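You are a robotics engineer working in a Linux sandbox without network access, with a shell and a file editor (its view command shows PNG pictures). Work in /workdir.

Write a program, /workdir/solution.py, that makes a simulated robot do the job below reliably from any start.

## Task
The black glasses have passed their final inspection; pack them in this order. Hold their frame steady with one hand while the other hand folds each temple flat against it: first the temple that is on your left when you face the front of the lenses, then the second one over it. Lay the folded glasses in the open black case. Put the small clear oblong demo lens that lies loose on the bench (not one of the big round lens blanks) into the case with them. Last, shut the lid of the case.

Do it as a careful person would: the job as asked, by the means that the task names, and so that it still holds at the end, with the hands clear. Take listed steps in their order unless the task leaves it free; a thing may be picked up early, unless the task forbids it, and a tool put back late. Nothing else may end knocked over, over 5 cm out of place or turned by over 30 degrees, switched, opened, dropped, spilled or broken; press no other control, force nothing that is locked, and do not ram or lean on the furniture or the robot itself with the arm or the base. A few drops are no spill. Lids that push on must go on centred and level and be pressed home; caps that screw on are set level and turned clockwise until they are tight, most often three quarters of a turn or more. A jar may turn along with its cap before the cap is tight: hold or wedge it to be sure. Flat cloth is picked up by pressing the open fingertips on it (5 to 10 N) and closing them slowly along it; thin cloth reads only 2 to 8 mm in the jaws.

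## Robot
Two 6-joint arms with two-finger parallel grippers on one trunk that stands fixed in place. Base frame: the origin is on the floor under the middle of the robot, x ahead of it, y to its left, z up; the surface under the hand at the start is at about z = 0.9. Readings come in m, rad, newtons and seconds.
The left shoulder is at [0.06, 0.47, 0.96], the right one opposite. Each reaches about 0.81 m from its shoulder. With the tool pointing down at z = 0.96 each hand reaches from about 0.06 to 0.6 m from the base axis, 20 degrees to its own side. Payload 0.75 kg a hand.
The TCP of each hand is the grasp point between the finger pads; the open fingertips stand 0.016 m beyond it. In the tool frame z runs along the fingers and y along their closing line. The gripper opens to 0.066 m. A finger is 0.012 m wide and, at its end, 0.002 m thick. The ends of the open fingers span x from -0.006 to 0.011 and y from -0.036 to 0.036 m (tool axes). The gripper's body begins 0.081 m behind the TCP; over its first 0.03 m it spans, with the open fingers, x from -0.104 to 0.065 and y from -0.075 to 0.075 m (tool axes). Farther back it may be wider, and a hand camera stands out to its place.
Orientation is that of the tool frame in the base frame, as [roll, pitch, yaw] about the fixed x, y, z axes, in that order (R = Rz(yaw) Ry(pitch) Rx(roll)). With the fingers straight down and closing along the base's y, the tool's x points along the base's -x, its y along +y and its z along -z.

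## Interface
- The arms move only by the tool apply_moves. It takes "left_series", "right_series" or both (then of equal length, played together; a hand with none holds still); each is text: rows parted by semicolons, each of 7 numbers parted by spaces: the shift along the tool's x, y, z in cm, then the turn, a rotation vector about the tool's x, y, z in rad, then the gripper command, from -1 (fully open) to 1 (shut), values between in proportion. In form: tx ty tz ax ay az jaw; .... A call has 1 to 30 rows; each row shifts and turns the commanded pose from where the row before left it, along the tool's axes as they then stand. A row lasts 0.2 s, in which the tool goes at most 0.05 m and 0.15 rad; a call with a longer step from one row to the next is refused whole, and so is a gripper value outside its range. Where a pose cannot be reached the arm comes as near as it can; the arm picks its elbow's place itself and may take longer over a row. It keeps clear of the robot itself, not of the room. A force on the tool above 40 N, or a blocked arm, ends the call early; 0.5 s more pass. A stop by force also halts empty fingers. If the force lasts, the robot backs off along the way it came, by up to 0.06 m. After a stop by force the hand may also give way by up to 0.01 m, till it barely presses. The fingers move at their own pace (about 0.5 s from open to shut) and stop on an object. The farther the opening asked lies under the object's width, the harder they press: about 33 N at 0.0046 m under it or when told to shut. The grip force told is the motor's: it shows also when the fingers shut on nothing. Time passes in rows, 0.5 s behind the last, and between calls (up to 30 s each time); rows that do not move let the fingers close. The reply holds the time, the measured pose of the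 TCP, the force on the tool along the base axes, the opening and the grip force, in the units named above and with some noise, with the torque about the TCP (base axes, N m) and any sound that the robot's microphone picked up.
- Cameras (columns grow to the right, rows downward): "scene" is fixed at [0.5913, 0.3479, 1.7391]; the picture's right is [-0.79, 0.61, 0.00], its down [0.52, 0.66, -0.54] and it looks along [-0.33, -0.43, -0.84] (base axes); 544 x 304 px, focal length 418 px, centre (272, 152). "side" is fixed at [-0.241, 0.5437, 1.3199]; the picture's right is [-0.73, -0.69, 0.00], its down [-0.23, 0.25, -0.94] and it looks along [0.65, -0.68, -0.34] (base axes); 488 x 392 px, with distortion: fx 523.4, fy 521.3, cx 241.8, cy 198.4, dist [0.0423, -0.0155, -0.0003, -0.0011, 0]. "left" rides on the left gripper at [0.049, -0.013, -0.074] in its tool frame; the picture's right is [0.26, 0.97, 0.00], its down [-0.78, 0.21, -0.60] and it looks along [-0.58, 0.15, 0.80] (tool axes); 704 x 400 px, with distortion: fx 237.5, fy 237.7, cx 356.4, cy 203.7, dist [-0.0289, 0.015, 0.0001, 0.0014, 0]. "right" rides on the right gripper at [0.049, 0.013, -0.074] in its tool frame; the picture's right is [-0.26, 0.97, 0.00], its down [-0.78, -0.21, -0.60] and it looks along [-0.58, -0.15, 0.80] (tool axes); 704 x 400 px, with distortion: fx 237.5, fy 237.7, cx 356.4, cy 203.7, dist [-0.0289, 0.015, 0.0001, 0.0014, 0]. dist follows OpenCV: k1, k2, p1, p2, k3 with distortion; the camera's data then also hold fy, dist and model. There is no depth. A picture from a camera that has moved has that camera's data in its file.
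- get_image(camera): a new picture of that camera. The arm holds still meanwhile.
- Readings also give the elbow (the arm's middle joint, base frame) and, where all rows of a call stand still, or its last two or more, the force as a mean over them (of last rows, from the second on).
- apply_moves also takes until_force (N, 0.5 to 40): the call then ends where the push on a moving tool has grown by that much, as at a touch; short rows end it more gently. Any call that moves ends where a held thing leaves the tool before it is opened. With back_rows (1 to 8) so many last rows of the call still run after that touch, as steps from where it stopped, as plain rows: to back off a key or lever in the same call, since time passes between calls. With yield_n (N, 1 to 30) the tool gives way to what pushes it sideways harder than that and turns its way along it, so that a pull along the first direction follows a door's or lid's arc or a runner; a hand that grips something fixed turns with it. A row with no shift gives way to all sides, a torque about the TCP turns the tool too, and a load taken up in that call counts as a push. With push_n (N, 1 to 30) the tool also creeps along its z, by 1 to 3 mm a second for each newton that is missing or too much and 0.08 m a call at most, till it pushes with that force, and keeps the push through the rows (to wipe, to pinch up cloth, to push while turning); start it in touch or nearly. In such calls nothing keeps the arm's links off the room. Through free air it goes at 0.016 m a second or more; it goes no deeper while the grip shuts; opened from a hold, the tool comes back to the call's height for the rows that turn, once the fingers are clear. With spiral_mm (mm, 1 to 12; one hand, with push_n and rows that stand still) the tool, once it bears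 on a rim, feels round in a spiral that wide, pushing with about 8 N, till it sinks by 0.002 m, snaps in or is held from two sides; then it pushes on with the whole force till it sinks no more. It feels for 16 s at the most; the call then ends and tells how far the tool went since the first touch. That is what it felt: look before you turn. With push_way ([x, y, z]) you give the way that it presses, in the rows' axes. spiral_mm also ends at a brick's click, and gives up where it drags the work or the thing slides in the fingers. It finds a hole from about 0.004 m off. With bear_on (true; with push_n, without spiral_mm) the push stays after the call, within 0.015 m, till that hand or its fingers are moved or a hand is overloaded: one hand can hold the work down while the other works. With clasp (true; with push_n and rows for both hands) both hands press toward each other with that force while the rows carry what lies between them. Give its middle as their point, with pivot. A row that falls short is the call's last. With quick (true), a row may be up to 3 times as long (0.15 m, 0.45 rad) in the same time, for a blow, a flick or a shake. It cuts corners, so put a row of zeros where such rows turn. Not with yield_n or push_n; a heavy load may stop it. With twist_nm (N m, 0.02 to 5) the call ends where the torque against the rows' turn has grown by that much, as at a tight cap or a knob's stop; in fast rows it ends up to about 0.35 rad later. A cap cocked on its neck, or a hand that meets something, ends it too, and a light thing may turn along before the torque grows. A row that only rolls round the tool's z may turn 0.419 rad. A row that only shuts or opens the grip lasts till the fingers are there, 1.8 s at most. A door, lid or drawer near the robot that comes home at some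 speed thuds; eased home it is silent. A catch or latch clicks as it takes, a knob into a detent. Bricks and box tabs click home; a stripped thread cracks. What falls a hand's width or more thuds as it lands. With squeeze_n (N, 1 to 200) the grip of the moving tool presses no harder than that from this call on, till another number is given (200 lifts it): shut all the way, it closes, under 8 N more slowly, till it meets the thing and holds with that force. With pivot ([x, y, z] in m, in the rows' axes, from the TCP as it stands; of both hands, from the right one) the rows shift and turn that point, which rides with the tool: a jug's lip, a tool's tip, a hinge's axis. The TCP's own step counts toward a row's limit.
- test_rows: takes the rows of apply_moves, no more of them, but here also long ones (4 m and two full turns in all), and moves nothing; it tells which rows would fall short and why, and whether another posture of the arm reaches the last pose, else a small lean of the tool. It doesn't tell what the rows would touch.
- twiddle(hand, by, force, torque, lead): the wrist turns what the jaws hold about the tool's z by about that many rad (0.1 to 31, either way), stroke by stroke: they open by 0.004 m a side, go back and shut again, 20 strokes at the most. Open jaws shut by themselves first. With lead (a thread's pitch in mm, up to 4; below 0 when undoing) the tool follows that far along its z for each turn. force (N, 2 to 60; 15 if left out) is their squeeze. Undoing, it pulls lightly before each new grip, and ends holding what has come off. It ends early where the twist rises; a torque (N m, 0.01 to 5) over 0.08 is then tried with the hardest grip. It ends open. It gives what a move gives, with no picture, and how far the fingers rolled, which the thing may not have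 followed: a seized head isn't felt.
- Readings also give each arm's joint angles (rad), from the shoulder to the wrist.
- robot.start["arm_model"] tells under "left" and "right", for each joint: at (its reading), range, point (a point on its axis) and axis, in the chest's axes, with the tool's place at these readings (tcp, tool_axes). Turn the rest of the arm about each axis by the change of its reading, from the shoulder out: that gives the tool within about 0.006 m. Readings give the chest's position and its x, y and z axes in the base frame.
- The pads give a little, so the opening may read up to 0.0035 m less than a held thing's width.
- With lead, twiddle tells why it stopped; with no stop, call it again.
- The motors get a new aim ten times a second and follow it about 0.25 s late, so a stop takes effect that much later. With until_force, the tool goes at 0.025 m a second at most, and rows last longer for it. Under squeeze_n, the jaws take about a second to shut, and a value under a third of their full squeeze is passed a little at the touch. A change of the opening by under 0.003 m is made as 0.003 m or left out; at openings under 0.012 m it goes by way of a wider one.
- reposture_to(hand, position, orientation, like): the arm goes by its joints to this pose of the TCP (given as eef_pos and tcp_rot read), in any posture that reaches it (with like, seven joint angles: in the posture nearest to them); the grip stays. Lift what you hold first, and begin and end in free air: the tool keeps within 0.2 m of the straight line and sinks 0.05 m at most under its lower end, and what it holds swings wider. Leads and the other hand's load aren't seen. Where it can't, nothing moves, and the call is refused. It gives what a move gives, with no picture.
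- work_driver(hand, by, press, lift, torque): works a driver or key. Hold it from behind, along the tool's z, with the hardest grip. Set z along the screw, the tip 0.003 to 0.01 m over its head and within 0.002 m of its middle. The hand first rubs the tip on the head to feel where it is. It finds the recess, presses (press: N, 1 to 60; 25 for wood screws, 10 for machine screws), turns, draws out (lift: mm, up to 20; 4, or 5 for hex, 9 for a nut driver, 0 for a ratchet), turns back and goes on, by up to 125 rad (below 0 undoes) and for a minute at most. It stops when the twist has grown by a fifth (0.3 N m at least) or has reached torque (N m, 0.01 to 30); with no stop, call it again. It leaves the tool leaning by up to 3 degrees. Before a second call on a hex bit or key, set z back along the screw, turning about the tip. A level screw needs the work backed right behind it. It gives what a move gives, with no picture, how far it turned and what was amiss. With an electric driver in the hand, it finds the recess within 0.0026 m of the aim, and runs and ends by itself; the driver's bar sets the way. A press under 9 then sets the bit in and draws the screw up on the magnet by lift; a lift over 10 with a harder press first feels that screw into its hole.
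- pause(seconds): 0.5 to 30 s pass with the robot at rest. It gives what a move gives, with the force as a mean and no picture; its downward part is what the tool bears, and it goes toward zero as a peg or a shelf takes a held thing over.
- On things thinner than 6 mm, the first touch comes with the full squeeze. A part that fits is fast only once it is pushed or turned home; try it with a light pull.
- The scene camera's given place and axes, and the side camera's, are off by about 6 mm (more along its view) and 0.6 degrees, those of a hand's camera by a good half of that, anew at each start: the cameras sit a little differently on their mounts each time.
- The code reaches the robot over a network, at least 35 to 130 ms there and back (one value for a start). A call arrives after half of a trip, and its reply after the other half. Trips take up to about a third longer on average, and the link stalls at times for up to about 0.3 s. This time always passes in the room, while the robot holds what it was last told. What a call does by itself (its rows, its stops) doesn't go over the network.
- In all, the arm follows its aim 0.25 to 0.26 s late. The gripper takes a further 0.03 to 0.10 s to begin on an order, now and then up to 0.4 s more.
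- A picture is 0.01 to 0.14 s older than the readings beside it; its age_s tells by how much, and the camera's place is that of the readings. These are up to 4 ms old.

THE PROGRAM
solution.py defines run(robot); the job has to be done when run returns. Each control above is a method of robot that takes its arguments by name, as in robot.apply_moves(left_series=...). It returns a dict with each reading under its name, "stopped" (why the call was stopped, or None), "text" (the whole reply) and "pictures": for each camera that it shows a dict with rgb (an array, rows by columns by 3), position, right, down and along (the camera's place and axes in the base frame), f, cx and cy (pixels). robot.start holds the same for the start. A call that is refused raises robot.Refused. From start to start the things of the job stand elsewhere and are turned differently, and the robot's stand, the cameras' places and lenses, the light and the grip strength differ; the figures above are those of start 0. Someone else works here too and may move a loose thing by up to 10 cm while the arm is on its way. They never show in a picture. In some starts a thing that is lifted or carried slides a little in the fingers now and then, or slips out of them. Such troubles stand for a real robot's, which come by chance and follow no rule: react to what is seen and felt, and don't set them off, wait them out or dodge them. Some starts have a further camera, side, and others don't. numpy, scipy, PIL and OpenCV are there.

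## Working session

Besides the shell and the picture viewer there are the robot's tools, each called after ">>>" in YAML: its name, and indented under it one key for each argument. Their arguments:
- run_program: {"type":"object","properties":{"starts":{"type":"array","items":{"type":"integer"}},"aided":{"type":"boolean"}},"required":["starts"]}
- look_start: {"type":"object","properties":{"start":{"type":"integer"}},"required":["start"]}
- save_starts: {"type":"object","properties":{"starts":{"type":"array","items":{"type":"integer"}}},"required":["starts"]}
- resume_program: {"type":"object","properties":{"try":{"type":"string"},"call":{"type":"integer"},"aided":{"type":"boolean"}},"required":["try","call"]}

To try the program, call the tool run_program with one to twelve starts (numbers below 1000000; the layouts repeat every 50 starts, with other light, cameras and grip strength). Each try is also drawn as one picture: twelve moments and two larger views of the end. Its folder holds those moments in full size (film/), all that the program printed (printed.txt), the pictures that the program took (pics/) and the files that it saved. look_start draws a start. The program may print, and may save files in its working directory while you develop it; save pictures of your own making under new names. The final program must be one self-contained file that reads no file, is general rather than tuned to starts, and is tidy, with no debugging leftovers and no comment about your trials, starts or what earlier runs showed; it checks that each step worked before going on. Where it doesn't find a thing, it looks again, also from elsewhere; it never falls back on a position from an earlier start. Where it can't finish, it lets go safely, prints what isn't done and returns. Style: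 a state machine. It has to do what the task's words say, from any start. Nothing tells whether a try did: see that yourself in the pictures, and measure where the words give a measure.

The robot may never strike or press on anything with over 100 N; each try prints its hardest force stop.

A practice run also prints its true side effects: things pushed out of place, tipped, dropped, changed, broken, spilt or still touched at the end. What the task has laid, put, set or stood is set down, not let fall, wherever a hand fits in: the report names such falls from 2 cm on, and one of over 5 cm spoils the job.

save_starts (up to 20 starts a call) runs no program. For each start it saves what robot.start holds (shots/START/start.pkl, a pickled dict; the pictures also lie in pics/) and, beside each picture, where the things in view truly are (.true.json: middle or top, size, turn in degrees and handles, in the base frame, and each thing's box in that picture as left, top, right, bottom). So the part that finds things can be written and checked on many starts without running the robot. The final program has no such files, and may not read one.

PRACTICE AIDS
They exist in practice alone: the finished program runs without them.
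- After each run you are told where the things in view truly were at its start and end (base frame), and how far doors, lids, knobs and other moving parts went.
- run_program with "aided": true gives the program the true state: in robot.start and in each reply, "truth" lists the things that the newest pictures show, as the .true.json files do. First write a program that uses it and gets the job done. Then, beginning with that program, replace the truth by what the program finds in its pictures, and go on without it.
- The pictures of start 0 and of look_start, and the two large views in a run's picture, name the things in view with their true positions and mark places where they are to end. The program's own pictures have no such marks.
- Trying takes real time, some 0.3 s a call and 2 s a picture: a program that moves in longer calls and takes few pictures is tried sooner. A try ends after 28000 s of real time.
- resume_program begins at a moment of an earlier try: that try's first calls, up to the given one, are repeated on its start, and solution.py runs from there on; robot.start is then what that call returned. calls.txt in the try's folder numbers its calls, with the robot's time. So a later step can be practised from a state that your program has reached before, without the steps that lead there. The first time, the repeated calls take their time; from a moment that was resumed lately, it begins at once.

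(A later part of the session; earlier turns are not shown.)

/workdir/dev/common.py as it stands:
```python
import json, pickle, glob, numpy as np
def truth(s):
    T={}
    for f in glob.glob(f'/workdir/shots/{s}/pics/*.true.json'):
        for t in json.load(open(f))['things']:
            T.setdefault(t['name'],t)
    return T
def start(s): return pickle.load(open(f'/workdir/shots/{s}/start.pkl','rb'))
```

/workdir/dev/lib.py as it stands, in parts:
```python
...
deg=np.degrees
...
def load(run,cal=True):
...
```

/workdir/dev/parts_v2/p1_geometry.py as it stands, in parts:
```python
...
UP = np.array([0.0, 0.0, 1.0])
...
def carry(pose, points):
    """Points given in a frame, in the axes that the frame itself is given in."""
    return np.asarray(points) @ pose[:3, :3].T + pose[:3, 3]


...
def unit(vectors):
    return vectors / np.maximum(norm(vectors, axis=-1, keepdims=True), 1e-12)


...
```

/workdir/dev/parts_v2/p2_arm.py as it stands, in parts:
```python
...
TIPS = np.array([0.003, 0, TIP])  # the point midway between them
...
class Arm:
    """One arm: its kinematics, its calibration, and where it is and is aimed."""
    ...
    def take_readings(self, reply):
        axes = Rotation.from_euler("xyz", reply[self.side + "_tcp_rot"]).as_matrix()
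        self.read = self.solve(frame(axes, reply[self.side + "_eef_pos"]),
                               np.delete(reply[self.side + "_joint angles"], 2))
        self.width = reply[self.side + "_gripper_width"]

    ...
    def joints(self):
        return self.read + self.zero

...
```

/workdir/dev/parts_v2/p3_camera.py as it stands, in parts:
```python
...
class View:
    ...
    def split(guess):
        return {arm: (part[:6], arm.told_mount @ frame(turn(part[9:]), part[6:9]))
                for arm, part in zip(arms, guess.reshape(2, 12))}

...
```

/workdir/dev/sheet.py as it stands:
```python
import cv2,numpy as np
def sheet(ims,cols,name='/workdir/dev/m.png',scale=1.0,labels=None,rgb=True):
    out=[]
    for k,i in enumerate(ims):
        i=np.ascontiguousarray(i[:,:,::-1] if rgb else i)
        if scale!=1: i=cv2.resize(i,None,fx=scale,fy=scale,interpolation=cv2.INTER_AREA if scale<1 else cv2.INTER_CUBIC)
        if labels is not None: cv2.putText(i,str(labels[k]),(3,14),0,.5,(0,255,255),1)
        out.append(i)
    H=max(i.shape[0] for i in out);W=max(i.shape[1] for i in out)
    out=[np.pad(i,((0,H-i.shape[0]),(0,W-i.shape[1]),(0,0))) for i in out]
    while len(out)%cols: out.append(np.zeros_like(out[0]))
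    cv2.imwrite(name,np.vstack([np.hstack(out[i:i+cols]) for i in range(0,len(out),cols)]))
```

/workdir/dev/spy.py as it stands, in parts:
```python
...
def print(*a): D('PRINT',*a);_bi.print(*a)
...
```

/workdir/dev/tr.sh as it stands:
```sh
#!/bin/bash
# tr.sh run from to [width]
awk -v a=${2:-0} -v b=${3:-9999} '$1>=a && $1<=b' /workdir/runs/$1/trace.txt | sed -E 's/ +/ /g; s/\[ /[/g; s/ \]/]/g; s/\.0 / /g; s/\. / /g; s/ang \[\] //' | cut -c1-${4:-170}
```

```bash
cd /workdir/dev; for s in 9 6; do echo == $s; ./tr.sh 022_start$s 0 999 200 | awk '/TAKE_LENS cpu/{f=1} /RAISE_LID/{f=0} f' | sed -E 's/sses \[[^]]*\] y-?[0-9]+ t[0-9]+ l [-0-9.]+ r [-0-9.]+ //; s/case \[.*//' ; done
```

```text
== 9
 85 146 TAKE_LENS cpu 19 | lens [428 -222 902] y-41 t0 
 85 146 errand right lean 20 Lens [380 -0 902.5] rot [0 0 140.] sup 0.00/0
 88 152 track Lens [430 -222.2 898.9] rot [-0 0.2 139.5] sup 0.85/80 newest 0.85/80
 95 158 track Lens [429.8 -222.2 899.3] rot [0.7 0.2 139.3] sup 0.88/160 newest 0.85/80
 100 167 PRINT TAKE_LENS: the grip has missed: the fingers stopped 0 mm apart
 100 167 RECOVER cpu 20 | lens [430 -205 902] y-44 t0 
 101 168 TAKE_LENS cpu 20 | lens [430 -205 902] y-44 t0 
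 101 168 errand right lean 30 Lens [380 -0 902.5] rot [0 0 140.] sup 0.00/0
 103 170 lose Lens [431.2 -206 900.1] rot [-0.5 0.1 -43.8] sup 0.71/80 seen elsewhere
 103 170 PRINT TAKE_LENS: lost track of the demo lens: seen elsewhere
 103 170 RECOVER cpu 21 | lens [430 -205 902] y-44 t0 
 109 181 found Lens [432.6 -205.6 899.] rot [-0.1 0 135.8] sup 0.68/240
 109 181 TAKE_LENS cpu 21 | lens [430 -205 902] y-44 t0 
 109 181 errand right lean 0 Lens [520 200 902.5] rot [0 0 -40.] sup 0.00/0
 112 216 track Lens [432.1 -205.1 898.4] rot [-0 -0.1 136.] sup 0.82/80 newest 0.82/80
 114 218 track Lens [432 -205.1 898.5] rot [0.2 -0.5 135.9] sup 0.85/160 newest 0.81/80
 118 224 grasp right 0.0311
 120 226 load Lens [0.7 0.4 14.5] rot [-179.8 0.4 179.3] sup 0.81/58 w 0.0311 err [1 -1 -3.] tilt 1/1
 120 226 SET_DOWN cpu 47 | lens [427 -202 931] y-44 t1 
 122 232 load Lens [0.7 0.4 14.5] rot [-179.8 0.4 179.3] sup 0.80/58 w 0.0311 err [2 -1 -1.] tilt 8/8
 127 236 load Lens [0.7 0.4 14.5] rot [-179.8 0.4 179.3] sup 0.79/58 w 0.0311 err [2 -1 -2.] tilt 4/4
 133 242 track Lens [381.9 -1.7 900.4] rot [0.2 0 -140.4] sup 0.87/80 newest 0.87/80
 133 242 TAKE_LENS cpu 50 | lens [381 -1 902] y40 t0 
 133 242 errand left lean 10 
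 137 257 track Lens [381.7 0.2 899.8] rot [0.1 -0 -140.1] sup 0.90/80 newest 0.90/80
 143 262 track Lens [381.8 0.3 899.9] rot [-0.1 -0 -140.] sup 0.93/160 newest 0.90/80
 147 268 grasp left 0.0510
 149 269 load Lens [7.7 0.3 14.9] rot [169 -0.3 -89.7] sup 0.89/68 w 0.0510 err [2 1 -3.] tilt 2/1
 149 269 STOW_LENS cpu 50 | lens [374 8 936] y39 t2 
 153 274 track Case [428.9 261.9 912.9] rot [0.7 0.1 68.] ang [138.7] sup 0.65/351 newest 0.66/177
 153 274 load Lens [7.7 0.3 14.9] rot [169 -0.3 -89.7] sup 0.67/68 w 0.0510 err [1 -0 -3.] tilt 9/9
 155 276 load Lens [7.7 0.3 14.9] rot [169 -0.3 -89.7] sup 0.81/68 w 0.0510 err [1 1 -4.] tilt 2/1
 155 276 track Case [429 261.8 912.8] rot [0.7 -0.1 68.2] ang [138.2] sup 0.65/125 newest 0.65/125
 157 278 load Lens [7.7 0.3 14.9] rot [169 -0.3 -89.7] sup 0.72/68 w 0.0510 err [1 0 -3.] tilt 2/1
 157 278 track Case [428.8 261.9 913.1] rot [1 -0.5 68.3] ang [138.7] sup 0.64/227 newest 0.61/102
 167 290 track Case [429.2 262.5 911.3] rot [0.4 0.1 68.] ang [138.4] sup 0.64/385 newest 0.66/96
 167 290 packed Glasses [3.6 -12.1 5.4] rot [-0 0.3 -2.] ang [87.6 85.4] 0.80
 167 290 packed Lens [-2.1 14.6 -0.8] rot [-10.1 3.1 178.6] 0.47
== 6
 86 146 TAKE_LENS cpu 20 | lens [427 -152 902] y-2 t0 
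 86 146 errand right lean 10 Lens [380 -0 902.5] rot [0 0 0.] sup 0.00/0
 90 156 track Lens [427.1 -150.7 898.9] rot [0.6 0.1 -2.6] sup 0.88/80 newest 0.88/80
 92 158 lose Lens [452.4 -197.1 898.5] rot [0.3 0.1 -2.1] sup 0.86/62 seen elsewhere
 92 158 PRINT TAKE_LENS: lost track of the demo lens: seen elsewhere
 92 158 RECOVER cpu 20 | lens [453 -201 903] y-3 t0 
 98 166 found Lens [461.6 -215 900.4] rot [-0 0.1 -2.4] sup 0.71/240
 98 166 TAKE_LENS cpu 21 | lens [461 -215 902] y-3 t0 
 98 166 errand right lean 20 Lens [380 -0 902.5] rot [0 0 0.] sup 0.00/0
 100 171 track Lens [461.4 -213.8 898.7] rot [-0.1 0.1 -3.] sup 0.82/80 newest 0.82/80
 102 172 track Lens [461.6 -213.8 897.9] rot [-0.3 0.1 -3.1] sup 0.87/160 newest 0.89/80
 108 181 PRINT TAKE_LENS: the grip has missed: the fingers stopped 27 mm apart
 108 181 RECOVER cpu 21 | lens [479 -211 902] y4 t0 
 109 182 TAKE_LENS cpu 21 | lens [479 -211 902] y4 t0 
 109 182 errand right lean 30 Lens [380 -0 902.5] rot [0 0 0.] sup 0.00/0
 111 184 track Lens [461.6 -213.8 897.9] rot [-0.3 0.1 -3.1] sup 0.87/160 newest -0.03/80
 113 186 track Lens [461.6 -213.8 897.9] rot [-0.3 0.1 -3.1] sup 0.87/160 newest 0.01/80
 113 186 lose Lens [461.6 -213.8 897.9] rot [-0.3 0.1 -3.1] sup 0.87/160 not made out from close by
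 113 186 PRINT TAKE_LENS: lost track of the demo lens: not made out from close by
 113 186 RECOVER cpu 22 | lens [479 -211 902] y4 t0 
 120 197 found Lens [479.9 -210.6 898.8] rot [0 0.3 4.5] sup 0.68/240
 120 197 TAKE_LENS cpu 22 | lens [479 -211 902] y4 t0 
 120 197 errand right lean 30 Lens [380 -0 902.5] rot [0 0 0.] sup 0.00/0
 122 204 track Lens [479.4 -209.8 898.4] rot [-0.1 0.3 4.5] sup 0.85/80 newest 0.85/80
 124 206 track Lens [479.2 -209.9 898.2] rot [-0.3 0.2 4.5] sup 0.90/160 newest 0.90/80
 128 212 grasp right 0.0311
 130 213 load Lens [2.8 0 16.7] rot [180 -30 -0.] sup 0.69/58 w 0.0311 err [1 1 -3.] tilt 0/1
 130 213 SET_DOWN cpu 23 | lens [461 -211 926] y4 t0 
 132 216 load Lens [2.8 0 16.7] rot [180 -30 -0.] sup 0.71/58 w 0.0311 err [0 1 -2.] tilt 1/1
 135 218 load Lens [2.8 0 16.7] rot [180 -30 -0.] sup 0.71/58 w 0.0311 err [0 1 -2.] tilt 0/0
 140 224 track Lens [379.8 0 899.4] rot [-0.3 -0 -0.4] sup 0.90/80 newest 0.90/80
 140 224 TAKE_LENS cpu 23 | lens [380 -1 902] y0 t0 
 140 224 errand left lean 0 
 144 235 track Lens [378.8 -1.6 900.1] rot [-0.3 -0 -0.3] sup 0.90/80 newest 0.90/80
 147 237 track Lens [378.9 -1.6 900.6] rot [-0.6 0 -0.2] sup 0.88/160 newest 0.81/80
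 151 243 grasp left 0.0512
 153 244 load Lens [5.6 -0.2 13.8] rot [178.3 -1 -91.5] sup 0.78/64 w 0.0512 err [-1 -0 -1.] tilt 4/5
 153 244 STOW_LENS cpu 23 | lens [380 -1 932] y1 t4 
 157 250 track Case [358.1 204.8 912.9] rot [-0.1 -0.2 128.8] ang [138.2] sup 0.65/262 newest 0.58/99
 157 250 load Lens [5.6 -0.2 13.8] rot [178.3 -1 -91.5] sup 0.75/64 w 0.0510 err [-1 -3 -0.] tilt 36/35
 159 256 load Lens [5.6 -0.2 13.8] rot [178.3 -1 -91.5] sup 0.71/64 w 0.0512 err [-3 -3 -0.] tilt 3/1
 159 256 track Case [356.1 203.1 913.9] rot [-0.3 -0.2 129.1] ang [138.] sup 0.73/135 newest 0.73/135
 162 258 load Lens [5.6 -0.2 13.8] rot [178.3 -1 -91.5] sup 0.75/64 w 0.0512 err [-2 -3 -0.] tilt 3/1
 162 258 track Case [356.2 203 914.3] rot [-0.7 -0.4 128.9] ang [137.] sup 0.71/225 newest 0.65/90
 172 270 track Case [355.3 204.1 913.5] rot [-0.1 -0.3 129.] ang [137.9] sup 0.74/466 newest 0.77/132
 172 270 packed Glasses [1.9 -8.2 6.1] rot [-0.6 0.6 -0.5] ang [88.4 85.3] 0.71
 172 270 packed Lens [0.6 14.2 -3.] rot [9.4 -2.3 2.3] 0.52
```

```bash
cd /workdir/dev; for s in 5; do echo == $s; ./tr.sh 022_start$s 0 999 200 | awk '/TAKE_LENS cpu/{f=1} /RAISE_LID/{f=0} f' | sed -E 's/sses \[[^]]*\] y-?[0-9]+ t[0-9]+ l [-0-9.]+ r [-0-9.]+ //; s/case \[.*//' | cut -c1-130; done
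```

```text
== 5
 103 161 TAKE_LENS cpu 21 | lens [355 -231 902] y30 t0 
 103 161 errand right lean 10 Lens [330 -0 902.5] rot [0 0 60.] sup 0.00/0
 106 169 track Lens [356.6 -230.4 900.8] rot [-0 0.1 30.5] sup 0.87/80 newest 0.87/80
 112 174 track Lens [356.8 -230.2 900.8] rot [0.1 -0 30.5] sup 0.90/160 newest 0.88/80
 117 182 grasp right 0.0310
 119 183 load Lens [3 -0.7 15.9] rot [-178.5 -10.9 -178.4] sup 0.89/58 w 0.0310 err [2 0 -1.] tilt 0/2
 119 183 SET_DOWN cpu 22 | lens [351 -234 931] y30 t0 
 121 186 load Lens [3 -0.7 15.9] rot [-178.5 -10.9 -178.4] sup 0.90/58 w 0.0310 err [1 1 -1.] tilt 2/0
 123 187 load Lens [3 -0.7 15.9] rot [-178.5 -10.9 -178.4] sup 0.88/58 w 0.0310 err [0 0 -1.] tilt 2/0
 129 194 track Lens [330.8 0.9 900.9] rot [-0.5 -0.1 62.] sup 0.90/80 newest 0.90/80
 129 194 TAKE_LENS cpu 22 | lens [330 0 902] y61 t0 
 129 194 errand left lean 30 
 132 202 track Lens [329.6 -1.8 901.2] rot [-0.6 0 61.7] sup 0.75/80 newest 0.75/80
 135 204 track Lens [329.7 -1.6 901.1] rot [-0.5 0.1 61.9] sup 0.77/160 newest 0.75/80
 140 213 PRINT TAKE_LENS: the grip has missed: the fingers stopped 0 mm apart
 140 213 RECOVER cpu 22 | lens [353 0 902] y49 t0 
 141 215 TAKE_LENS cpu 22 | lens [353 0 902] y49 t0 
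 141 215 errand left lean 30 
 143 216 lose Lens [350.7 -1 902.1] rot [0.1 -0.1 -130.1] sup 0.74/80 seen elsewhere
 143 216 PRINT TAKE_LENS: lost track of the demo lens: seen elsewhere
 143 216 RECOVER cpu 23 | lens [353 0 902] y49 t0 
 149 226 found Lens [351.3 -1.9 901.8] rot [0.5 0 -130.3] sup 0.71/240
 149 226 TAKE_LENS cpu 23 | lens [353 0 902] y49 t0 
 149 226 errand right lean 10 Lens [330 -0 902.5] rot [0 0 -120.] sup 0.00/0
 152 234 track Lens [352.7 1.2 901.] rot [0.4 0 -130.1] sup 0.87/80 newest 0.87/80
 159 240 track Lens [353 1.1 900.9] rot [0.3 0.1 -130.] sup 0.91/160 newest 0.89/80
 166 249 grasp right 0.0310
 168 251 load Lens [2.8 -0 15.] rot [180 10 -0.] sup 0.81/54 w 0.0310 err [0 1 -0.] tilt 1/1
 168 251 SET_DOWN cpu 24 | lens [351 -4 931] y49 t1 
 170 252 load Lens [2.8 -0 15.] rot [180 10 -0.] sup 0.80/54 w 0.0310 err [-1 1 0.] tilt 0/0
 172 254 load Lens [2.8 -0 15.] rot [180 10 -0.] sup 0.80/54 w 0.0310 err [-1 1 -0.] tilt 1/0
 177 259 track Lens [331.6 1.4 901.5] rot [-0 0.1 -119.9] sup 0.91/80 newest 0.91/80
 177 259 TAKE_LENS cpu 24 | lens [331 0 902] y59 t0 
 177 259 errand left lean 30 
 180 267 track Lens [329.9 -1.1 901.7] rot [0.4 -0 -120.2] sup 0.76/80 newest 0.76/80
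 183 269 track Lens [330.3 -1 901.3] rot [0.4 -0.1 -120.1] sup 0.77/160 newest 0.74/80
 187 277 PRINT TAKE_LENS: the grip has missed: the fingers stopped 0 mm apart
 187 277 RECOVER cpu 24 | lens [355 -2 902] y38 t0 
 188 279 TAKE_LENS cpu 24 | lens [355 -2 902] y38 t0 
 188 279 errand left lean 30 
 191 291 lose Lens [353.6 -4.6 902.1] rot [0.1 -0 38.] sup 0.85/80 seen elsewhere
 191 291 PRINT TAKE_LENS: lost track of the demo lens: seen elsewhere
 191 291 RECOVER cpu 30 | lens [355 -2 902] y38 t0 
 197 303 found Lens [354.3 -4.5 901.2] rot [-0.5 -0 38.] sup 0.75/240
 197 303 TAKE_LENS cpu 30 | lens [355 -2 902] y38 t0 
 197 303 errand right lean 10 Lens [330 -0 902.5] rot [0 0 -60.] sup 0.00/0
 200 315 track Lens [355.2 -1.9 900.7] rot [-0.5 -0 38.1] sup 0.86/80 newest 0.86/80
 202 316 track Lens [355.4 -2 900.6] rot [-0.5 -0.1 38.] sup 0.89/160 newest 0.86/80
 206 323 grasp right 0.0510
 208 324 load Lens [5.1 -0.6 17.4] rot [167.1 -0.6 90.1] sup 0.86/64 w 0.0510 err [-0 -1 -4.] tilt 1/4
 208 324 SET_DOWN cpu 36 | lens [358 -5 932] y38 t1 
 211 337 load Lens [5.1 -0.6 17.4] rot [167.1 -0.6 90.1] sup 0.86/64 w 0.0510 err [-1 -0 -3.] tilt 3/0
 213 339 load Lens [5.1 -0.6 17.4] rot [167.1 -0.6 90.1] sup 0.86/64 w 0.0510 err [-2 0 -3.] tilt 3/0
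 218 344 track Lens [330.2 -1.2 900.7] rot [0.1 -0.1 -60.1] sup 0.84/80 newest 0.84/80
 218 344 TAKE_LENS cpu 36 | lens [331 -2 902] y-60 t0 
 218 344 errand left lean 30 
 222 360 track Lens [328.6 -3.5 901.3] rot [-0.1 -0 -60.2] sup 0.81/80 newest 0.81/80
 226 363 track Lens [328.2 -3.6 901.8] rot [-0.6 0.1 -60.] sup 0.86/160 newest 0.84/80
 231 371 PRINT TAKE_LENS: the grip has missed: the fingers stopped 48 mm apart
 231 371 RECOVER cpu 36 | lens [334 1 902] y-61 t0 
 232 372 TAKE_LENS cpu 36 | lens [334 1 902] y-61 t0 
 232 372 errand left lean 30 
 235 386 track Lens [332.8 -2 902.] rot [-0.6 0 -60.2] sup 0.86/80 newest 0.86/80
 239 389 track Lens [333.1 -2.2 901.8] rot [-0.7 -0.1 -60.1] sup 0.89/160 newest 0.87/80
 246 400 PRINT TAKE_LENS: the grip has missed: the fingers stopped 0 mm apart
 246 400 RECOVER cpu 43 | lens [345 -1 902] y-61 t0 
 247 402 TAKE_LENS cpu 43 | lens [345 -1 902] y-61 t0 
 247 402 errand right lean 30 Lens [330 -0 902.5] rot [0 0 60.] sup 0.00/0
 251 426 track Lens [333.1 -2.2 901.8] rot [-0.7 -0.1 -60.1] sup 0.89/160 newest -0.01/80
 254 428 track Lens [341.3 -1.3 901.1] rot [-0.6 -0.2 -75.7] sup 0.42/160 newest 0.40/80
 256 430 track Lens [344 -0.2 901.1] rot [-1 -0.2 -60.7] sup 0.91/240 newest 0.88/80
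 258 431 track Lens [344 -0.3 901.1] rot [-1.4 -0.2 -60.6] sup 0.92/320 newest 0.91/80
 262 437 grasp right 0.0510
 264 438 load Lens [2.8 0 16.7] rot [150 0 90.] sup 0.86/64 w 0.0510 err [-1 -0 -0.] tilt 1/2
 264 438 SET_DOWN cpu 50 | lens [332 -9 926] y-61 t1 
 265 441 STOPPED stopped in row 11 (right hand): the held thing left the tool; the commanded pose is now the measured one
 265 441 PRINT SET_DOWN: a move was cut short: stopped in row 11 (right hand): the held thing left the tool; the commanded pose is
 265 441 RECOVER cpu 50 | lens [365 -15 902] y-107 t0 
 266 441 lose Lens [343.5 -16.3 943.6] rot [-17.6 15.6 -107.7] sup 0.00/0 slipped out of the fingers
 266 441 PRINT RECOVER: lost track of the demo lens: slipped out of the fingers
 266 441 RECOVER cpu 50 | lens [365 -15 902] y-107 t0 
 273 459 found Lens [363 -16.2 901.9] rot [-0.1 0.2 73.5] sup 0.74/240
 273 459 TAKE_LENS cpu 50 | lens [365 -15 902] y-107 t0 
 273 459 errand left lean 30 
 276 476 track Lens [363.1 -17.5 902.] rot [-0 0.2 73.2] sup 0.85/80 newest 0.85/80
 278 477 track Lens [362.9 -17.6 902.1] rot [0.4 0.3 73.4] sup 0.89/160 newest 0.87/80
 284 485 grasp left 0.0510
 286 486 load Lens [2.8 0 16.7] rot [-150 0 -90.] sup 0.70/64 w 0.0510 err [-1 -4 0.] tilt 1/1
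 286 486 STOW_LENS cpu 56 | lens [350 -13 928] y-107 t1 
 290 493 track Case [406.3 176.8 915.] rot [0.2 0.5 -151.] ang [140.] sup 0.77/312 newest 0.81/156
 290 493 load Lens [2.8 0 16.7] rot [-150 0 -90.] sup 0.49/64 w 0.0510 err [-2 -3 1.] tilt 44/45
 293 503 load Lens [2.8 0 16.7] rot [-150 0 -90.] sup 0.16/64 w 0.0508 err [-4 -1 -0.] tilt 20/20
 293 503 track Case [405.3 177.2 915.5] rot [0.5 0.3 -150.9] ang [139.4] sup 0.85/116 newest 0.85/116
 295 504 load Lens [3.8 0.5 18.2] rot [-143.4 1.1 -90.4] sup 0.62/62 w 0.0508 err [-3 -3 -0.] tilt 21/14
 295 504 track Case [405.6 177.2 915.6] rot [0.6 -0.1 -151.2] ang [139.5] sup 0.85/220 newest 0.84/104
 299 509 STOPPED stopped in row 2 (left hand): the force on the tool passed its limit at 44 N (the readings are from after the sto
 299 509 PRINT STOW_LENS: a move was cut short: stopped in row 2 (left hand): the force on the tool passed its limit at 44 N (the 
 299 509 RECOVER cpu 57 | lens [415 163 940] y-153 t29 
 301 510 load Lens [3.8 0.5 18.2] rot [-143.4 1.1 -90.4] sup 0.60/62 w 0.0508 err [-4 -2 -0.] tilt 27/20
 301 510 STOW_LENS cpu 57 | lens [414 168 950] y-153 t27 
 305 518 track Case [406.4 176.3 915.4] rot [0.5 -0.1 -151.2] ang [139.9] sup 0.76/299 newest 0.74/155
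 305 518 load Lens [3.8 0.5 18.2] rot [-143.4 1.1 -90.4] sup 0.69/62 w 0.0508 err [-5 -4 1.] tilt 25/25
 307 520 load Lens [3.8 0.5 18.2] rot [-143.4 1.1 -90.4] sup 0.62/62 w 0.0508 err [-4 -3 0.] tilt 18/10
 307 520 track Case [406 177.3 915.7] rot [0.6 -0 -151.1] ang [139.7] sup 0.84/117 newest 0.84/117
 309 522 load Lens [3.8 0.5 18.2] rot [-143.4 1.1 -90.4] sup 0.64/62 w 0.0508 err [-3 -2 0.] tilt 18/10
 309 522 track Case [406 177.1 915.9] rot [0.6 -0 -151.1] ang [139.7] sup 0.82/219 newest 0.80/102
 315 528 STOPPED stopped in row 2 (left hand): the force on the tool passed its limit at 40 N (the readings are from after the sto
 315 528 PRINT STOW_LENS: a move was cut short: stopped in row 2 (left hand): the force on the tool passed its limit at 40 N (the 
 315 528 RECOVER cpu 57 | lens [416 165 935] y-152 t19 
 317 530 load Lens [3.8 0.5 18.2] rot [-143.4 1.1 -90.4] sup 0.56/62 w 0.0508 err [-4 -2 0.] tilt 17/10
 317 530 STOW_LENS cpu 57 | lens [415 167 950] y-153 t17 
 321 535 track Case [406.2 176.9 915.9] rot [0.5 0.2 -151.3] ang [137.8] sup 0.79/296 newest 0.75/141
 321 535 load Lens [3.8 0.5 18.2] rot [-143.4 1.1 -90.4] sup 0.69/62 w 0.0508 err [-4 -1 0.] tilt 32/39
 323 539 load Lens [3.8 0.5 18.2] rot [-143.4 1.1 -90.4] sup 0.48/62 w 0.0508 err [-4 -2 -0.] tilt 17/10
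 323 539 track Case [405.7 177.4 915.9] rot [0.4 0.2 -151.] ang [139.1] sup 0.84/117 newest 0.84/117
 325 540 load Lens [3.8 0.5 18.2] rot [-143.4 1.1 -90.4] sup 0.54/62 w 0.0508 err [-4 -2 -1.] tilt 18/10
 325 540 track Case [405.8 177.3 916.] rot [0.4 0.1 -151.1] ang [139.6] sup 0.83/219 newest 0.81/102
 331 547 STOPPED stopped in row 2 (left hand): the force on the tool passed its limit at 40 N (the readings are from after the sto
 331 547 PRINT STOW_LENS: a move was cut short: stopped in row 2 (left hand): the force on the tool passed its limit at 40 N (the 
 331 547 RECOVER cpu 57 | lens [417 165 935] y-152 t19 
 333 548 load Lens [3.7 0.3 18.2] rot [-150.5 1.5 -89.3] sup 0.63/64 w 0.0508 err [-4 -2 -0.] tilt 17/17
 333 548 STOW_LENS cpu 57 | lens [414 168 951] y-153 t17 
 337 553 track Case [406.1 177 916.] rot [0.4 0.3 -151.2] ang [137.9] sup 0.78/297 newest 0.74/143
 337 553 load Lens [3.7 0.3 18.2] rot [-150.5 1.5 -89.3] sup 0.74/64 w 0.0508 err [-3 -1 0.] tilt 32/33
 339 558 load Lens [3.7 0.3 18.2] rot [-150.5 1.5 -89.3] sup 0.60/64 w 0.0508 err [-4 -2 -0.] tilt 20/20
 339 558 track Case [405.9 177.4 915.9] rot [0.5 0.3 -150.9] ang [139.1] sup 0.84/119 newest 0.84/119
 341 559 load Lens [3.7 0.3 18.2] rot [-150.5 1.5 -89.3] sup 0.71/64 w 0.0508 err [-4 -2 0.] tilt 21/20
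 341 559 track Case [406 177.4 916.] rot [0.6 0.1 -151.1] ang [139.7] sup 0.84/221 newest 0.81/102
 347 566 STOPPED stopped in row 2 (left hand): the force on the tool passed its limit at 42 N (the readings are from after the sto
 347 566 PRINT STOW_LENS: a move was cut short: stopped in row 2 (left hand): the force on the tool passed its limit at 42 N (the 
 347 566 RECOVER cpu 58 | lens [417 165 936] y-152 t22 
 349 567 load Lens [3.7 0.3 18.2] rot [-150.5 1.5 -89.3] sup 0.58/64 w 0.0508 err [-4 -2 -0.] tilt 20/20
 349 567 STOW_LENS cpu 58 | lens [415 167 950] y-152 t20 
 350 569 STOPPED stopped in row 4 (left hand): the held thing left the tool; the commanded pose is now the measured one
 350 569 PRINT STOW_LENS: a move was cut short: stopped in row 4 (left hand): the held thing left the tool; the commanded pose is 
 350 569 RECOVER cpu 58 | lens [400 154 914] y-155 t32 
 351 569 lose Lens [372.1 153.1 982.5] rot [-14.5 -14.9 8.4] sup 0.00/0 slipped out of the fingers
 351 569 PRINT RECOVER: lost track of the demo lens: slipped out of the fingers
 351 569 RECOVER cpu 58 | lens [400 154 914] y-155 t32 
 434 704 PRINT RECOVER: the demo lens cannot be found
 434 704 RECOVER cpu 60 | lens [400 154 914] y-155 t32 
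 465 751 found Lens [395.3 153 905.5] rot [0.1 0.2 177.7] sup 0.37/116
```

```bash
cd /workdir/dev; cat > t_calls.py <<'E'
from lib import *
run,side,a,z=sys.argv[1],sys.argv[2],int(sys.argv[3]),int(sys.argv[4])
L=pickle.load(open(f'/workdir/runs/{run}/log.pkl','rb'))
st=sorted(glob.glob(f'/workdir/runs/{run}/state_*.pkl'),key=lambda f:int(f.split('_')[-1][:-4]))[-1];d=pickle.load(open(st,'rb'))
arm=Arm.__new__(Arm);arm.__dict__.update(d['arms'][side=='right'])
for n,name,k,r,T in L['log']:
    if a<=n<=z and name!='get_image':
        arm.take_readings(r);P=arm.pose;t=T.get(sys.argv[5] if sys.argv[5:] else 'demo lens',{})
        print(n,'rows',k.get(side+'_series','').count(';')+1,'tips',(carry(P,TIPS)*1e3).round(1),'z',P[:3,2].round(2),'y',P[:3,1].round(2),'F',r[side+'_force'],'w %.4f g %.0f'%(arm.width,r[side+'_grasp_force']),'elb %.2f'%arm.joints[2],(np.array(t['centre'])*1e3).round(),t['yaw'],t['tilt'])
E
python3 t_calls.py 022_start9 right 86 101; echo; python3 t_calls.py 022_start6 right 99 109; echo;  python3 t_calls.py 022_start5 left 131 141; echo; python3 t_calls.py 022_start5 left 181 188;echo; python3 t_calls.py 022_start5 left 225 247
```

```text
86 rows 1 tips [ 234.2 -358.2 1075.3] z [ 0.01  0.   -1.  ] y [0.01 1.   0.  ] F [4.3, 1.7, 0.8] w 0.0658 g 0 elb 1.94 [ 428. -222.  902.] -41.0 0
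87 rows 11 tips [ 417.3 -245.6  974.5] z [ 0.24  0.26 -0.94] y [-0.75  0.66 -0.01] F [-10.9, -5.3, -1.4] w 0.0658 g 0 elb 1.84 [ 428. -222.  902.] -41.0 0
89 rows 4 tips [ 423.6 -232.2  927.3] z [ 0.23  0.26 -0.94] y [-0.76  0.65 -0.  ] F [0.3, 0.0, 7.0] w 0.0658 g 0 elb 1.88 [ 428. -222.  902.] -41.0 0
90 rows 2 tips [ 425.3 -229.5  927.5] z [ 0.23  0.25 -0.94] y [-0.77  0.64 -0.01] F [-5.5, -4.0, 2.6] w 0.0658 g 0 elb 1.87 [ 428. -222.  902.] -41.0 0
91 rows 2 tips [ 421.6 -229.9  923. ] z [ 0.22  0.26 -0.94] y [-0.76  0.65  0.  ] F [13.0, 8.5, -0.2] w 0.0658 g 0 elb 1.88 [ 428. -222.  902.] -41.0 0
92 rows 2 tips [ 425.2 -230.5  928.2] z [ 0.24  0.26 -0.94] y [-0.77  0.64 -0.02] F [1.5, 0.8, -8.0] w 0.0658 g 0 elb 1.88 [ 428. -222.  902.] -41.0 0
93 rows 2 tips [ 423.5 -229.6  928.7] z [ 0.23  0.26 -0.94] y [-0.77  0.64 -0.01] F [-5.4, -3.4, 0.4] w 0.0658 g 0 elb 1.87 [ 428. -222.  902.] -41.0 0
94 rows 2 tips [ 421.8 -230.6  925.7] z [ 0.22  0.26 -0.94] y [-0.76  0.65 -0.  ] F [1.0, 0.9, 6.4] w 0.0658 g 0 elb 1.88 [ 428. -222.  902.] -41.0 0
96 rows 4 tips [ 429.3 -223.7  906.7] z [ 0.22  0.25 -0.94] y [-0.76  0.66 -0.  ] F [-9.6, -7.2, 1.3] w 0.0658 g 0 elb 1.87 [ 428. -222.  902.] -41.0 0
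97 rows 4 tips [ 429.2 -222.8  900. ] z [ 0.22  0.25 -0.94] y [-0.76  0.65 -0.  ] F [-5.6, -4.2, 12.2] w 0.0661 g 0 elb 1.88 [ 428. -222.  902.] -41.0 0
98 rows 2 tips [ 430.  -221.4  899.9] z [ 0.22  0.26 -0.94] y [-0.76  0.65 -0.  ] F [-4.9, -2.4, 9.2] w 0.0000 g 18 elb 1.88 [ 431. -207.  902.] -44.0 0
99 rows 2 tips [ 438.6 -230.2  900.7] z [ 0.24  0.24 -0.94] y [-0.75  0.66 -0.02] F [7.0, -3.5, 10.4] w 0.0641 g 0 elb 1.87 [ 430. -205.  902.] -44.0 0
100 rows 2 tips [ 438.6 -230.2  900.7] z [ 0.24  0.24 -0.94] y [-0.75  0.66 -0.02] F [7.1, -4.8, 11.0] w 0.0641 g 0 elb 1.87 [ 430. -205.  902.] -44.0 0
101 rows 4 tips [ 423.6 -230.2  927.7] z [ 0.21  0.25 -0.94] y [-0.76  0.65 -0.  ] F [3.4, 0.7, -8.1] w 0.0661 g 0 elb 1.86 [ 430. -205.  902.] -44.0 0

99 rows 18 tips [ 433.3 -214.1  975.4] z [ 0.34 -0.02 -0.94] y [-0.04 -1.    0.  ] F [-9.8, -9.9, -4.2] w 0.0521 g 0 elb 1.66 [ 461. -215.  902.] -3.0 0
101 rows 4 tips [ 451.3 -212.9  925.5] z [ 0.33 -0.02 -0.94] y [-0.06 -1.    0.  ] F [1.3, 2.1, 7.0] w 0.0521 g 0 elb 1.69 [ 461. -215.  902.] -3.0 0
103 rows 4 tips [ 458.5 -214.5  904.5] z [ 0.34 -0.02 -0.94] y [-0.05 -1.    0.01] F [1.5, 1.7, 6.4] w 0.0521 g 0 elb 1.72 [ 461. -215.  902.] -3.0 0
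104 rows 4 tips [ 460.6 -213.   899.1] z [ 0.34 -0.02 -0.94] y [-0.05 -1.    0.  ] F [-3.5, 1.0, 14.2] w 0.0512 g 0 elb 1.72 [ 461. -215.  902.] -3.0 0
105 rows 2 tips [ 463.6 -212.9  899.1] z [ 0.35 -0.02 -0.94] y [-0.06 -1.   -0.  ] F [-3.2, -1.0, 9.1] w 0.0269 g 12 elb 1.72 [ 479. -211.  902.] 4.0 0
106 rows 2 tips [ 463.6 -212.9  899.1] z [ 0.35 -0.02 -0.94] y [-0.06 -1.   -0.  ] F [-3.6, -1.1, 9.1] w 0.0269 g 12 elb 1.72 [ 479. -211.  902.] 4.0 0
107 rows 2 tips [ 462.4 -209.6  899.3] z [ 0.36 -0.01 -0.93] y [-0.05 -1.   -0.01] F [-1.2, 2.4, 7.9] w 0.0510 g 0 elb 1.72 [ 479. -211.  902.] 4.0 0
108 rows 2 tips [ 462.5 -209.6  899.3] z [ 0.36 -0.01 -0.93] y [-0.05 -1.   -0.01] F [-1.5, 1.2, 7.2] w 0.0512 g 0 elb 1.72 [ 479. -211.  902.] 4.0 0
109 rows 4 tips [ 452.2 -211.   926.6] z [ 0.35 -0.02 -0.94] y [-0.05 -1.    0.  ] F [2.0, 2.1, -8.0] w 0.0519 g 0 elb 1.70 [ 479. -211.  902.] 4.0 0

131 rows 14 tips [291.8  17.1 972.1] z [ 0.46 -0.24 -0.85] y [0.47 0.88 0.  ] F [-4.5, 14.4, -1.5] w 0.0658 g 0 elb 1.57 [330.   0. 902.] 61.0 0
133 rows 4 tips [314.1   3.8 929.2] z [ 0.45 -0.25 -0.86] y [0.48 0.88 0.  ] F [-6.7, 14.1, -0.2] w 0.0658 g 0 elb 1.57 [330.   0. 902.] 61.0 0
134 rows 2 tips [316.1   3.6 927.3] z [ 0.44 -0.25 -0.86] y [ 0.47  0.88 -0.01] F [-4.4, 11.8, -0.6] w 0.0658 g 0 elb 1.56 [330.   0. 902.] 61.0 0
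136 rows 4 tips [326.2   0.2 909. ] z [ 0.45 -0.24 -0.86] y [ 0.47  0.89 -0.  ] F [-4.6, 12.7, 1.9] w 0.0658 g 0 elb 1.55 [330.   0. 902.] 61.0 0
137 rows 4 tips [329.1  -2.3 903.4] z [ 0.45 -0.24 -0.86] y [ 0.47  0.88 -0.  ] F [-9.7, 16.1, 7.0] w 0.0658 g 0 elb 1.55 [330.   0. 902.] 61.0 0
138 rows 2 tips [333.4  -2.2 903.2] z [ 0.46 -0.24 -0.85] y [ 0.47  0.88 -0.  ] F [-2.4, 5.5, 7.4] w 0.0000 g 2 elb 1.54 [352.   0. 902.] 49.0 0
139 rows 2 tips [328.5  -7.7 903.8] z [ 0.45 -0.26 -0.85] y [ 0.48  0.88 -0.01] F [-2.3, -2.4, 7.0] w 0.0650 g 0 elb 1.54 [353.   0. 902.] 49.0 0
140 rows 2 tips [328.5  -7.7 903.8] z [ 0.45 -0.26 -0.85] y [ 0.48  0.88 -0.01] F [-2.1, -3.9, 7.9] w 0.0650 g 0 elb 1.54 [353.   0. 902.] 49.0 0
141 rows 4 tips [315.8   6.3 925.7] z [ 0.45 -0.24 -0.86] y [0.47 0.88 0.  ] F [7.1, -16.5, -3.5] w 0.0655 g 0 elb 1.57 [353.   0. 902.] 49.0 0

181 rows 4 tips [315.2   5.3 927.5] z [ 0.44 -0.26 -0.86] y [ 0.5   0.86 -0.  ] F [-0.5, -2.1, 5.9] w 0.0655 g 0 elb 1.58 [331.   0. 902.] 59.0 0
182 rows 2 tips [316.7   6.1 927. ] z [ 0.43 -0.26 -0.86] y [ 0.49  0.87 -0.01] F [-6.2, 16.3, -2.9] w 0.0655 g 0 elb 1.57 [331.   0. 902.] 59.0 0
184 rows 4 tips [326.9   0.9 908.8] z [ 0.44 -0.25 -0.86] y [0.51 0.86 0.01] F [-7.1, 14.0, 1.9] w 0.0655 g 0 elb 1.56 [331.   0. 902.] 59.0 0
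185 rows 4 tips [331.   -2.4 903.9] z [ 0.44 -0.26 -0.86] y [ 0.5   0.87 -0.01] F [-7.8, 16.6, 3.6] w 0.0658 g 0 elb 1.56 [331.   0. 902.] 59.0 0
186 rows 2 tips [333.3  -4.1 903.3] z [ 0.45 -0.27 -0.85] y [ 0.5   0.87 -0.01] F [-2.0, 4.5, 3.6] w 0.0000 g 26 elb 1.55 [355.  -2. 902.] 38.0 0
187 rows 2 tips [331.7  -5.9 903.9] z [ 0.44 -0.27 -0.85] y [ 0.5   0.86 -0.01] F [-3.6, 3.0, 4.8] w 0.0655 g 0 elb 1.55 [355.  -2. 902.] 38.0 0
188 rows 4 tips [317.1   7.5 927.1] z [ 0.44 -0.25 -0.86] y [ 0.5   0.86 -0.  ] F [7.7, -16.0, -2.4] w 0.0655 g 0 elb 1.58 [355.  -2. 902.] 38.0 0

225 rows 2 tips [316.  -10.3 926.9] z [ 0.43  0.25 -0.87] y [-0.5   0.87  0.01] F [4.9, -21.2, -2.3] w 0.0655 g 0 elb 0.79 [331.  -2. 902.] -60.0 0
227 rows 4 tips [323.4  -5.6 909.6] z [ 0.43  0.25 -0.87] y [-0.5   0.86 -0.  ] F [7.9, -30.3, 0.4] w 0.0655 g 0 elb 0.86 [331.  -2. 902.] -60.0 0
228 rows 4 tips [326.6  -4.2 903.1] z [ 0.42  0.24 -0.87] y [-0.5   0.87 -0.  ] F [1.3, -19.1, 16.0] w 0.0660 g 2 elb 0.89 [331.  -2. 902.] -60.0 0
229 rows 2 tips [326.5  -3.3 903. ] z [ 0.43  0.24 -0.87] y [-0.49  0.87 -0.  ] F [-9.7, 20.5, 4.8] w 0.0475 g 12 elb 0.90 [334.   1. 902.] -61.0 0
230 rows 2 tips [326.7  -3.3 903. ] z [ 0.43  0.24 -0.87] y [-0.49  0.87 -0.  ] F [-9.7, 19.9, 4.9] w 0.0475 g 12 elb 0.90 [334.   1. 902.] -61.0 0
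231 rows 2 tips [327.5  -5.1 903.3] z [ 0.43  0.23 -0.87] y [-0.49  0.87 -0.01] F [-4.4, 10.2, 7.3] w 0.0655 g 0 elb 0.90 [334.   1. 902.] -61.0 0
232 rows 4 tips [315.6 -10.5 927.6] z [ 0.42  0.24 -0.87] y [-0.49  0.87  0.  ] F [-6.1, 27.0, -4.7] w 0.0660 g 0 elb 0.80 [334.   1. 902.] -61.0 0
233 rows 30 tips [295.2 -24.3 977.1] z [ 0.47  0.16 -0.87] y [ 0.5  -0.86  0.11] F [0.5, 3.6, -7.7] w 0.0660 g 0 elb 0.75 [334.   1. 902.] -61.0 0
234 rows 1 tips [295.2 -24.4 977.6] z [ 0.47  0.16 -0.87] y [ 0.5  -0.86  0.11] F [0.2, 2.8, -7.1] w 0.0660 g 0 elb 0.75 [334.   1. 902.] -61.0 0
236 rows 4 tips [319.  -10.2 925.7] z [ 0.42  0.24 -0.87] y [ 0.5  -0.87 -0.  ] F [0.8, -5.4, 5.2] w 0.0660 g 0 elb 0.78 [334.   1. 902.] -61.0 0
237 rows 2 tips [321.5  -8.2 925.7] z [ 0.43  0.25 -0.87] y [ 0.49 -0.87 -0.01] F [6.8, -21.1, -0.9] w 0.0660 g 0 elb 0.79 [334.   1. 902.] -61.0 0
238 rows 2 tips [320.4  -9.9 928.5] z [ 0.42  0.24 -0.87] y [ 0.49 -0.87 -0.  ] F [1.5, 0.0, -6.8] w 0.0660 g 0 elb 0.78 [334.   1. 902.] -61.0 0
240 rows 4 tips [330.1  -2.4 908.4] z [ 0.43  0.25 -0.87] y [ 0.5  -0.87  0.  ] F [8.7, -30.8, 0.9] w 0.0660 g 0 elb 0.88 [334.   1. 902.] -61.0 0
241 rows 2 tips [330.6  -3.3 910.6] z [ 0.43  0.24 -0.87] y [ 0.51 -0.86  0.01] F [-3.9, 13.1, -0.1] w 0.0660 g 0 elb 0.87 [334.   1. 902.] -61.0 0
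242 rows 2 tips [330.8  -3.4 910.6] z [ 0.43  0.24 -0.87] y [ 0.51 -0.86  0.01] F [-6.3, 18.2, -0.8] w 0.0660 g 0 elb 0.87 [334.   1. 902.] -61.0 0
243 rows 2 tips [331.2  -4.  908.6] z [ 0.43  0.25 -0.87] y [ 0.51 -0.86  0.01] F [-7.3, 26.9, -3.0] w 0.0660 g 0 elb 0.85 [334.   1. 902.] -61.0 0
244 rows 4 tips [330.5  -3.9 903.3] z [ 0.42  0.23 -0.88] y [ 0.5  -0.87  0.01] F [6.9, -27.6, 2.8] w 0.0660 g 0 elb 0.90 [334.   1. 902.] -61.0 0
245 rows 2 tips [331.2  -3.1 904.5] z [ 0.43  0.23 -0.88] y [ 0.5  -0.87  0.02] F [6.7, -22.0, 2.2] w 0.0000 g 8 elb 0.91 [345.  -1. 902.] -61.0 0
246 rows 2 tips [331.2  -3.  904.6] z [ 0.43  0.23 -0.88] y [ 0.5  -0.87  0.02] F [3.7, -15.0, 0.0] w 0.0660 g 0 elb 0.91 [345.  -1. 902.] -61.0 0
247 rows 4 tips [319.8  -9.4 928.3] z [ 0.43  0.24 -0.87] y [ 0.49 -0.87  0.  ] F [-8.0, 27.0, -3.8] w 0.0660 g 0 elb 0.80 [345.  -1. 902.] -61.0 0
```

```bash
cd /workdir/dev; cat > t_grips.py <<'E'
from lib import *
for run in sorted(glob.glob('/workdir/runs/0[12]*')):
    if not os.path.exists(run+'/log.pkl') or (sys.argv[1:] and os.path.basename(run)<sys.argv[1]): continue
    L=pickle.load(open(run+'/log.pkl','rb'));S=sorted(glob.glob(run+'/state_*.pkl'),key=lambda f:int(f.split('_')[-1][:-4]))
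    if not S: continue
    d=pickle.load(open(S[-1],'rb'));log=L['log']
    for i,(n,name,k,r,T) in enumerate(log):
        if k.get('squeeze_n')==14 and log[i-1][2].get('squeeze_n')!=14 and 'demo lens' in T:
            side='left' if 'left_series' in k else 'right';arm=Arm.__new__(Arm);arm.__dict__.update(d['arms'][side=='right'])
            arm.take_readings(log[i-1][3]);P=arm.pose;t0=log[i-1][4]['demo lens'];t1=log[min(i+1,len(log)-1)][4]['demo lens']
            f=[f for f in L['fits'] if f[0]<n and f[2]=='Lens' and f[1]=='track'][-1];tips=carry(P,TIPS)-f[3][:3,3]
            arm.take_readings(r);t2=carry(arm.pose,TIPS)-f[3][:3,3]
            fw=unit(np.cross(P[:3,1],UP));fw*=np.sign(fw@P[:3,2]+1e-9);mv=(np.array(t1['centre'])-t0['centre'])*1e3
            print(os.path.basename(run),n,side,'lean %2.0f'%deg(np.arccos(-P[2,2])),'cam %s'%('up' if P[2,0]>0 else 'dn'),'along' if abs(P[:3,1]@f[3][:3,0])>.7 else 'cross','tips fw %.1f>%.1f side %.1f z %.1f'%(tips@fw*1e3,t2@fw*1e3,tips@P[:3,1]*1e3,tips[2]*1e3),'Fz',log[i-1][3][side+'_force'][2],'w %.1f'%(r[side+'_gripper_width']*1e3),'moved fw %.0f'%(mv@fw))
E
python3 t_grips.py; python3 t_calls.py 022_start5 left 293 301
```

```text
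015_start0 132 right lean  1 cam dn cross tips fw 0.2>1.1 side -0.9 z -1.2 Fz 19.7 w 31.3 moved fw 0
015_start0 158 left lean  0 cam dn along tips fw 0.0>0.7 side -0.6 z -1.9 Fz 4.0 w 51.0 moved fw 0
016_start0 93 right lean  1 cam up along tips fw 0.8>-0.6 side -0.4 z -1.4 Fz 19.2 w 51.2 moved fw -1
016_start0 114 left lean  0 cam up along tips fw -0.2>-1.2 side -0.8 z -1.8 Fz 14.2 w 51.0 moved fw -0
017_start1 116 right lean 20 cam dn cross tips fw -1.6>-0.0 side -0.3 z 1.1 Fz 11.1 w 30.7 moved fw 4
017_start1 141 left lean 10 cam up along tips fw -1.5>-0.5 side 0.5 z -0.7 Fz 10.7 w 51.0 moved fw 1
017_start2 102 right lean 10 cam up cross tips fw -0.7>0.5 side -1.0 z -0.3 Fz 18.2 w 31.2 moved fw 1
017_start2 125 left lean  1 cam up along tips fw -0.8>-1.8 side -0.2 z -2.0 Fz 17.6 w 51.0 moved fw -1
017_start3 113 right lean  1 cam dn cross tips fw 1.1>1.1 side 1.0 z -1.4 Fz 21.3 w 31.1 moved fw 0
017_start3 153 left lean 30 cam dn along tips fw 0.2>1.1 side -0.4 z 0.6 Fz -2.4 w 51.0 moved fw 0
021_start10 220 right lean  0 cam up along tips fw -0.1>-0.2 side -1.3 z -1.4 Fz 23.9 w 51.2 moved fw 1
021_start10 254 left lean  1 cam up along tips fw 0.1>1.1 side 0.5 z -0.8 Fz 20.2 w 51.2 moved fw 1
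021_start2 92 right lean  0 cam dn cross tips fw -1.5>-0.6 side 0.2 z -0.6 Fz 20.5 w 31.2 moved fw 0
021_start2 116 left lean  0 cam dn along tips fw 0.7>1.2 side -1.0 z -1.8 Fz 3.7 w 51.0 moved fw -0
021_start4 90 right lean  0 cam up cross tips fw 0.6>0.6 side -0.9 z -1.4 Fz 18.8 w 31.2 moved fw 0
021_start4 124 left lean 30 cam up along tips fw -2.3>-2.4 side -0.3 z 0.8 Fz 9.8 w 50.9 moved fw 1
022_start12 100 right lean  0 cam up cross tips fw -0.3>0.3 side -1.2 z -1.0 Fz 18.8 w 31.3 moved fw -0
022_start12 127 left lean  0 cam up along tips fw 0.2>-0.8 side 0.1 z -2.2 Fz 15.4 w 51.2 moved fw -1
022_start36 107 right lean 10 cam up along tips fw 0.3>1.5 side 0.9 z -0.7 Fz 19.7 w 51.1 moved fw -3
022_start36 127 left lean 19 cam up along tips fw -1.8>0.1 side -1.1 z 0.5 Fz 12.5 w 50.8 moved fw 2
022_start5 116 right lean 10 cam dn cross tips fw -0.1>0.7 side -1.3 z -0.1 Fz 20.7 w 31.0 moved fw 1
022_start5 138 left lean 31 cam dn along tips fw -0.2>3.6 side -0.9 z 2.3 Fz 7.0 w 0.0 moved fw 20
022_start5 165 right lean 10 cam dn cross tips fw -0.1>0.3 side 1.4 z -0.1 Fz 17.8 w 31.0 moved fw 1
022_start5 186 left lean 31 cam dn along tips fw 1.3>4.1 side -0.8 z 2.5 Fz 3.6 w 0.0 moved fw 22
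022_start5 205 right lean 10 cam up along tips fw -0.5>0.4 side 0.4 z 0.1 Fz 17.8 w 51.0 moved fw 3
022_start5 229 left lean 29 cam dn along tips fw -1.7>-1.4 side 0.3 z 1.3 Fz 16.0 w 47.5 moved fw 4
022_start5 245 left lean 29 cam up along tips fw -3.1>-2.1 side 0.1 z 1.5 Fz 2.8 w 0.0 moved fw 9
022_start5 261 right lean 29 cam up along tips fw 0.4>2.8 side -0.0 z 1.8 Fz 5.9 w 51.0 moved fw 2
022_start5 283 left lean 30 cam up along tips fw -0.8>0.9 side 1.2 z 1.1 Fz 7.2 w 51.0 moved fw 2
022_start6 105 right lean 20 cam up cross tips fw -1.0>1.9 side -0.7 z 1.2 Fz 14.2 w 26.9 moved fw 18
022_start6 127 right lean 30 cam up cross tips fw 0.5>1.6 side -0.8 z 1.7 Fz 6.0 w 31.1 moved fw 0
022_start6 150 left lean  1 cam up along tips fw -0.8>-1.4 side -1.5 z -1.7 Fz -1.2 w 51.2 moved fw -1
022_start7 92 right lean  1 cam up along tips fw -1.0>0.1 side 1.3 z -1.3 Fz 21.4 w 51.0 moved fw 1
022_start7 115 left lean  1 cam up along tips fw -0.6>-1.1 side -0.1 z -2.1 Fz 15.6 w 51.0 moved fw -1
022_start8 94 right lean  0 cam dn cross tips fw -0.8>-0.9 side -0.1 z -1.5 Fz 15.6 w 31.3 moved fw -0
022_start8 121 left lean  1 cam dn along tips fw 0.1>-0.2 side -0.3 z -2.8 Fz 16.7 w 51.3 moved fw 0
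022_start9 98 right lean 20 cam dn along tips fw -0.9>0.8 side 0.1 z 0.7 Fz 12.2 w 0.0 moved fw 14
022_start9 117 right lean  0 cam dn cross tips fw -2.1>-2.1 side 0.7 z -1.0 Fz 14.4 w 31.1 moved fw 0
022_start9 146 left lean 10 cam dn along tips fw 0.1>0.6 side 2.2 z -0.8 Fz 13.2 w 51.0 moved fw -6
294 rows 4 tips [409.9 165.9 953. ] z [ 0.37 -0.67 -0.64] y [-0.87 -0.48 -0.  ] F [-9.2, 7.7, 2.0] w 0.0508 g 13 elb 2.16 [413. 165. 952.] -151.0 21
296 rows 5 tips [410.1 163.4 940.6] z [ 0.39 -0.76 -0.52] y [-0.89 -0.46  0.01] F [-3.0, -1.8, 16.2] w 0.0508 g 13 elb 2.25 [413. 162. 940.] -153.0 29
297 rows 2 tips [411.5 164.1 940.7] z [ 0.4  -0.76 -0.51] y [-0.88 -0.47  0.01] F [-1.4, -1.9, 24.0] w 0.0508 g 13 elb 2.26 [414. 163. 940.] -152.0 30
298 rows 2 tips [411.5 165.2 940. ] z [ 0.4  -0.76 -0.51] y [-0.88 -0.47  0.01] F [-12.1, -0.7, 30.9] w 0.0508 g 13 elb 2.26 [414. 163. 940.] -153.0 30
299 rows 2 tips [411.6 164.4 940.6] z [ 0.39 -0.76 -0.51] y [-0.89 -0.46  0.01] F [-0.1, -1.0, -0.2] w 0.0508 g 12 elb 2.25 [415. 163. 940.] -153.0 29
300 rows 3 tips [410.3 169.4 950.3] z [ 0.39 -0.74 -0.55] y [-0.89 -0.46  0.  ] F [2.0, 0.0, -8.1] w 0.0508 g 13 elb 2.23 [414. 168. 950.] -153.0 27
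```

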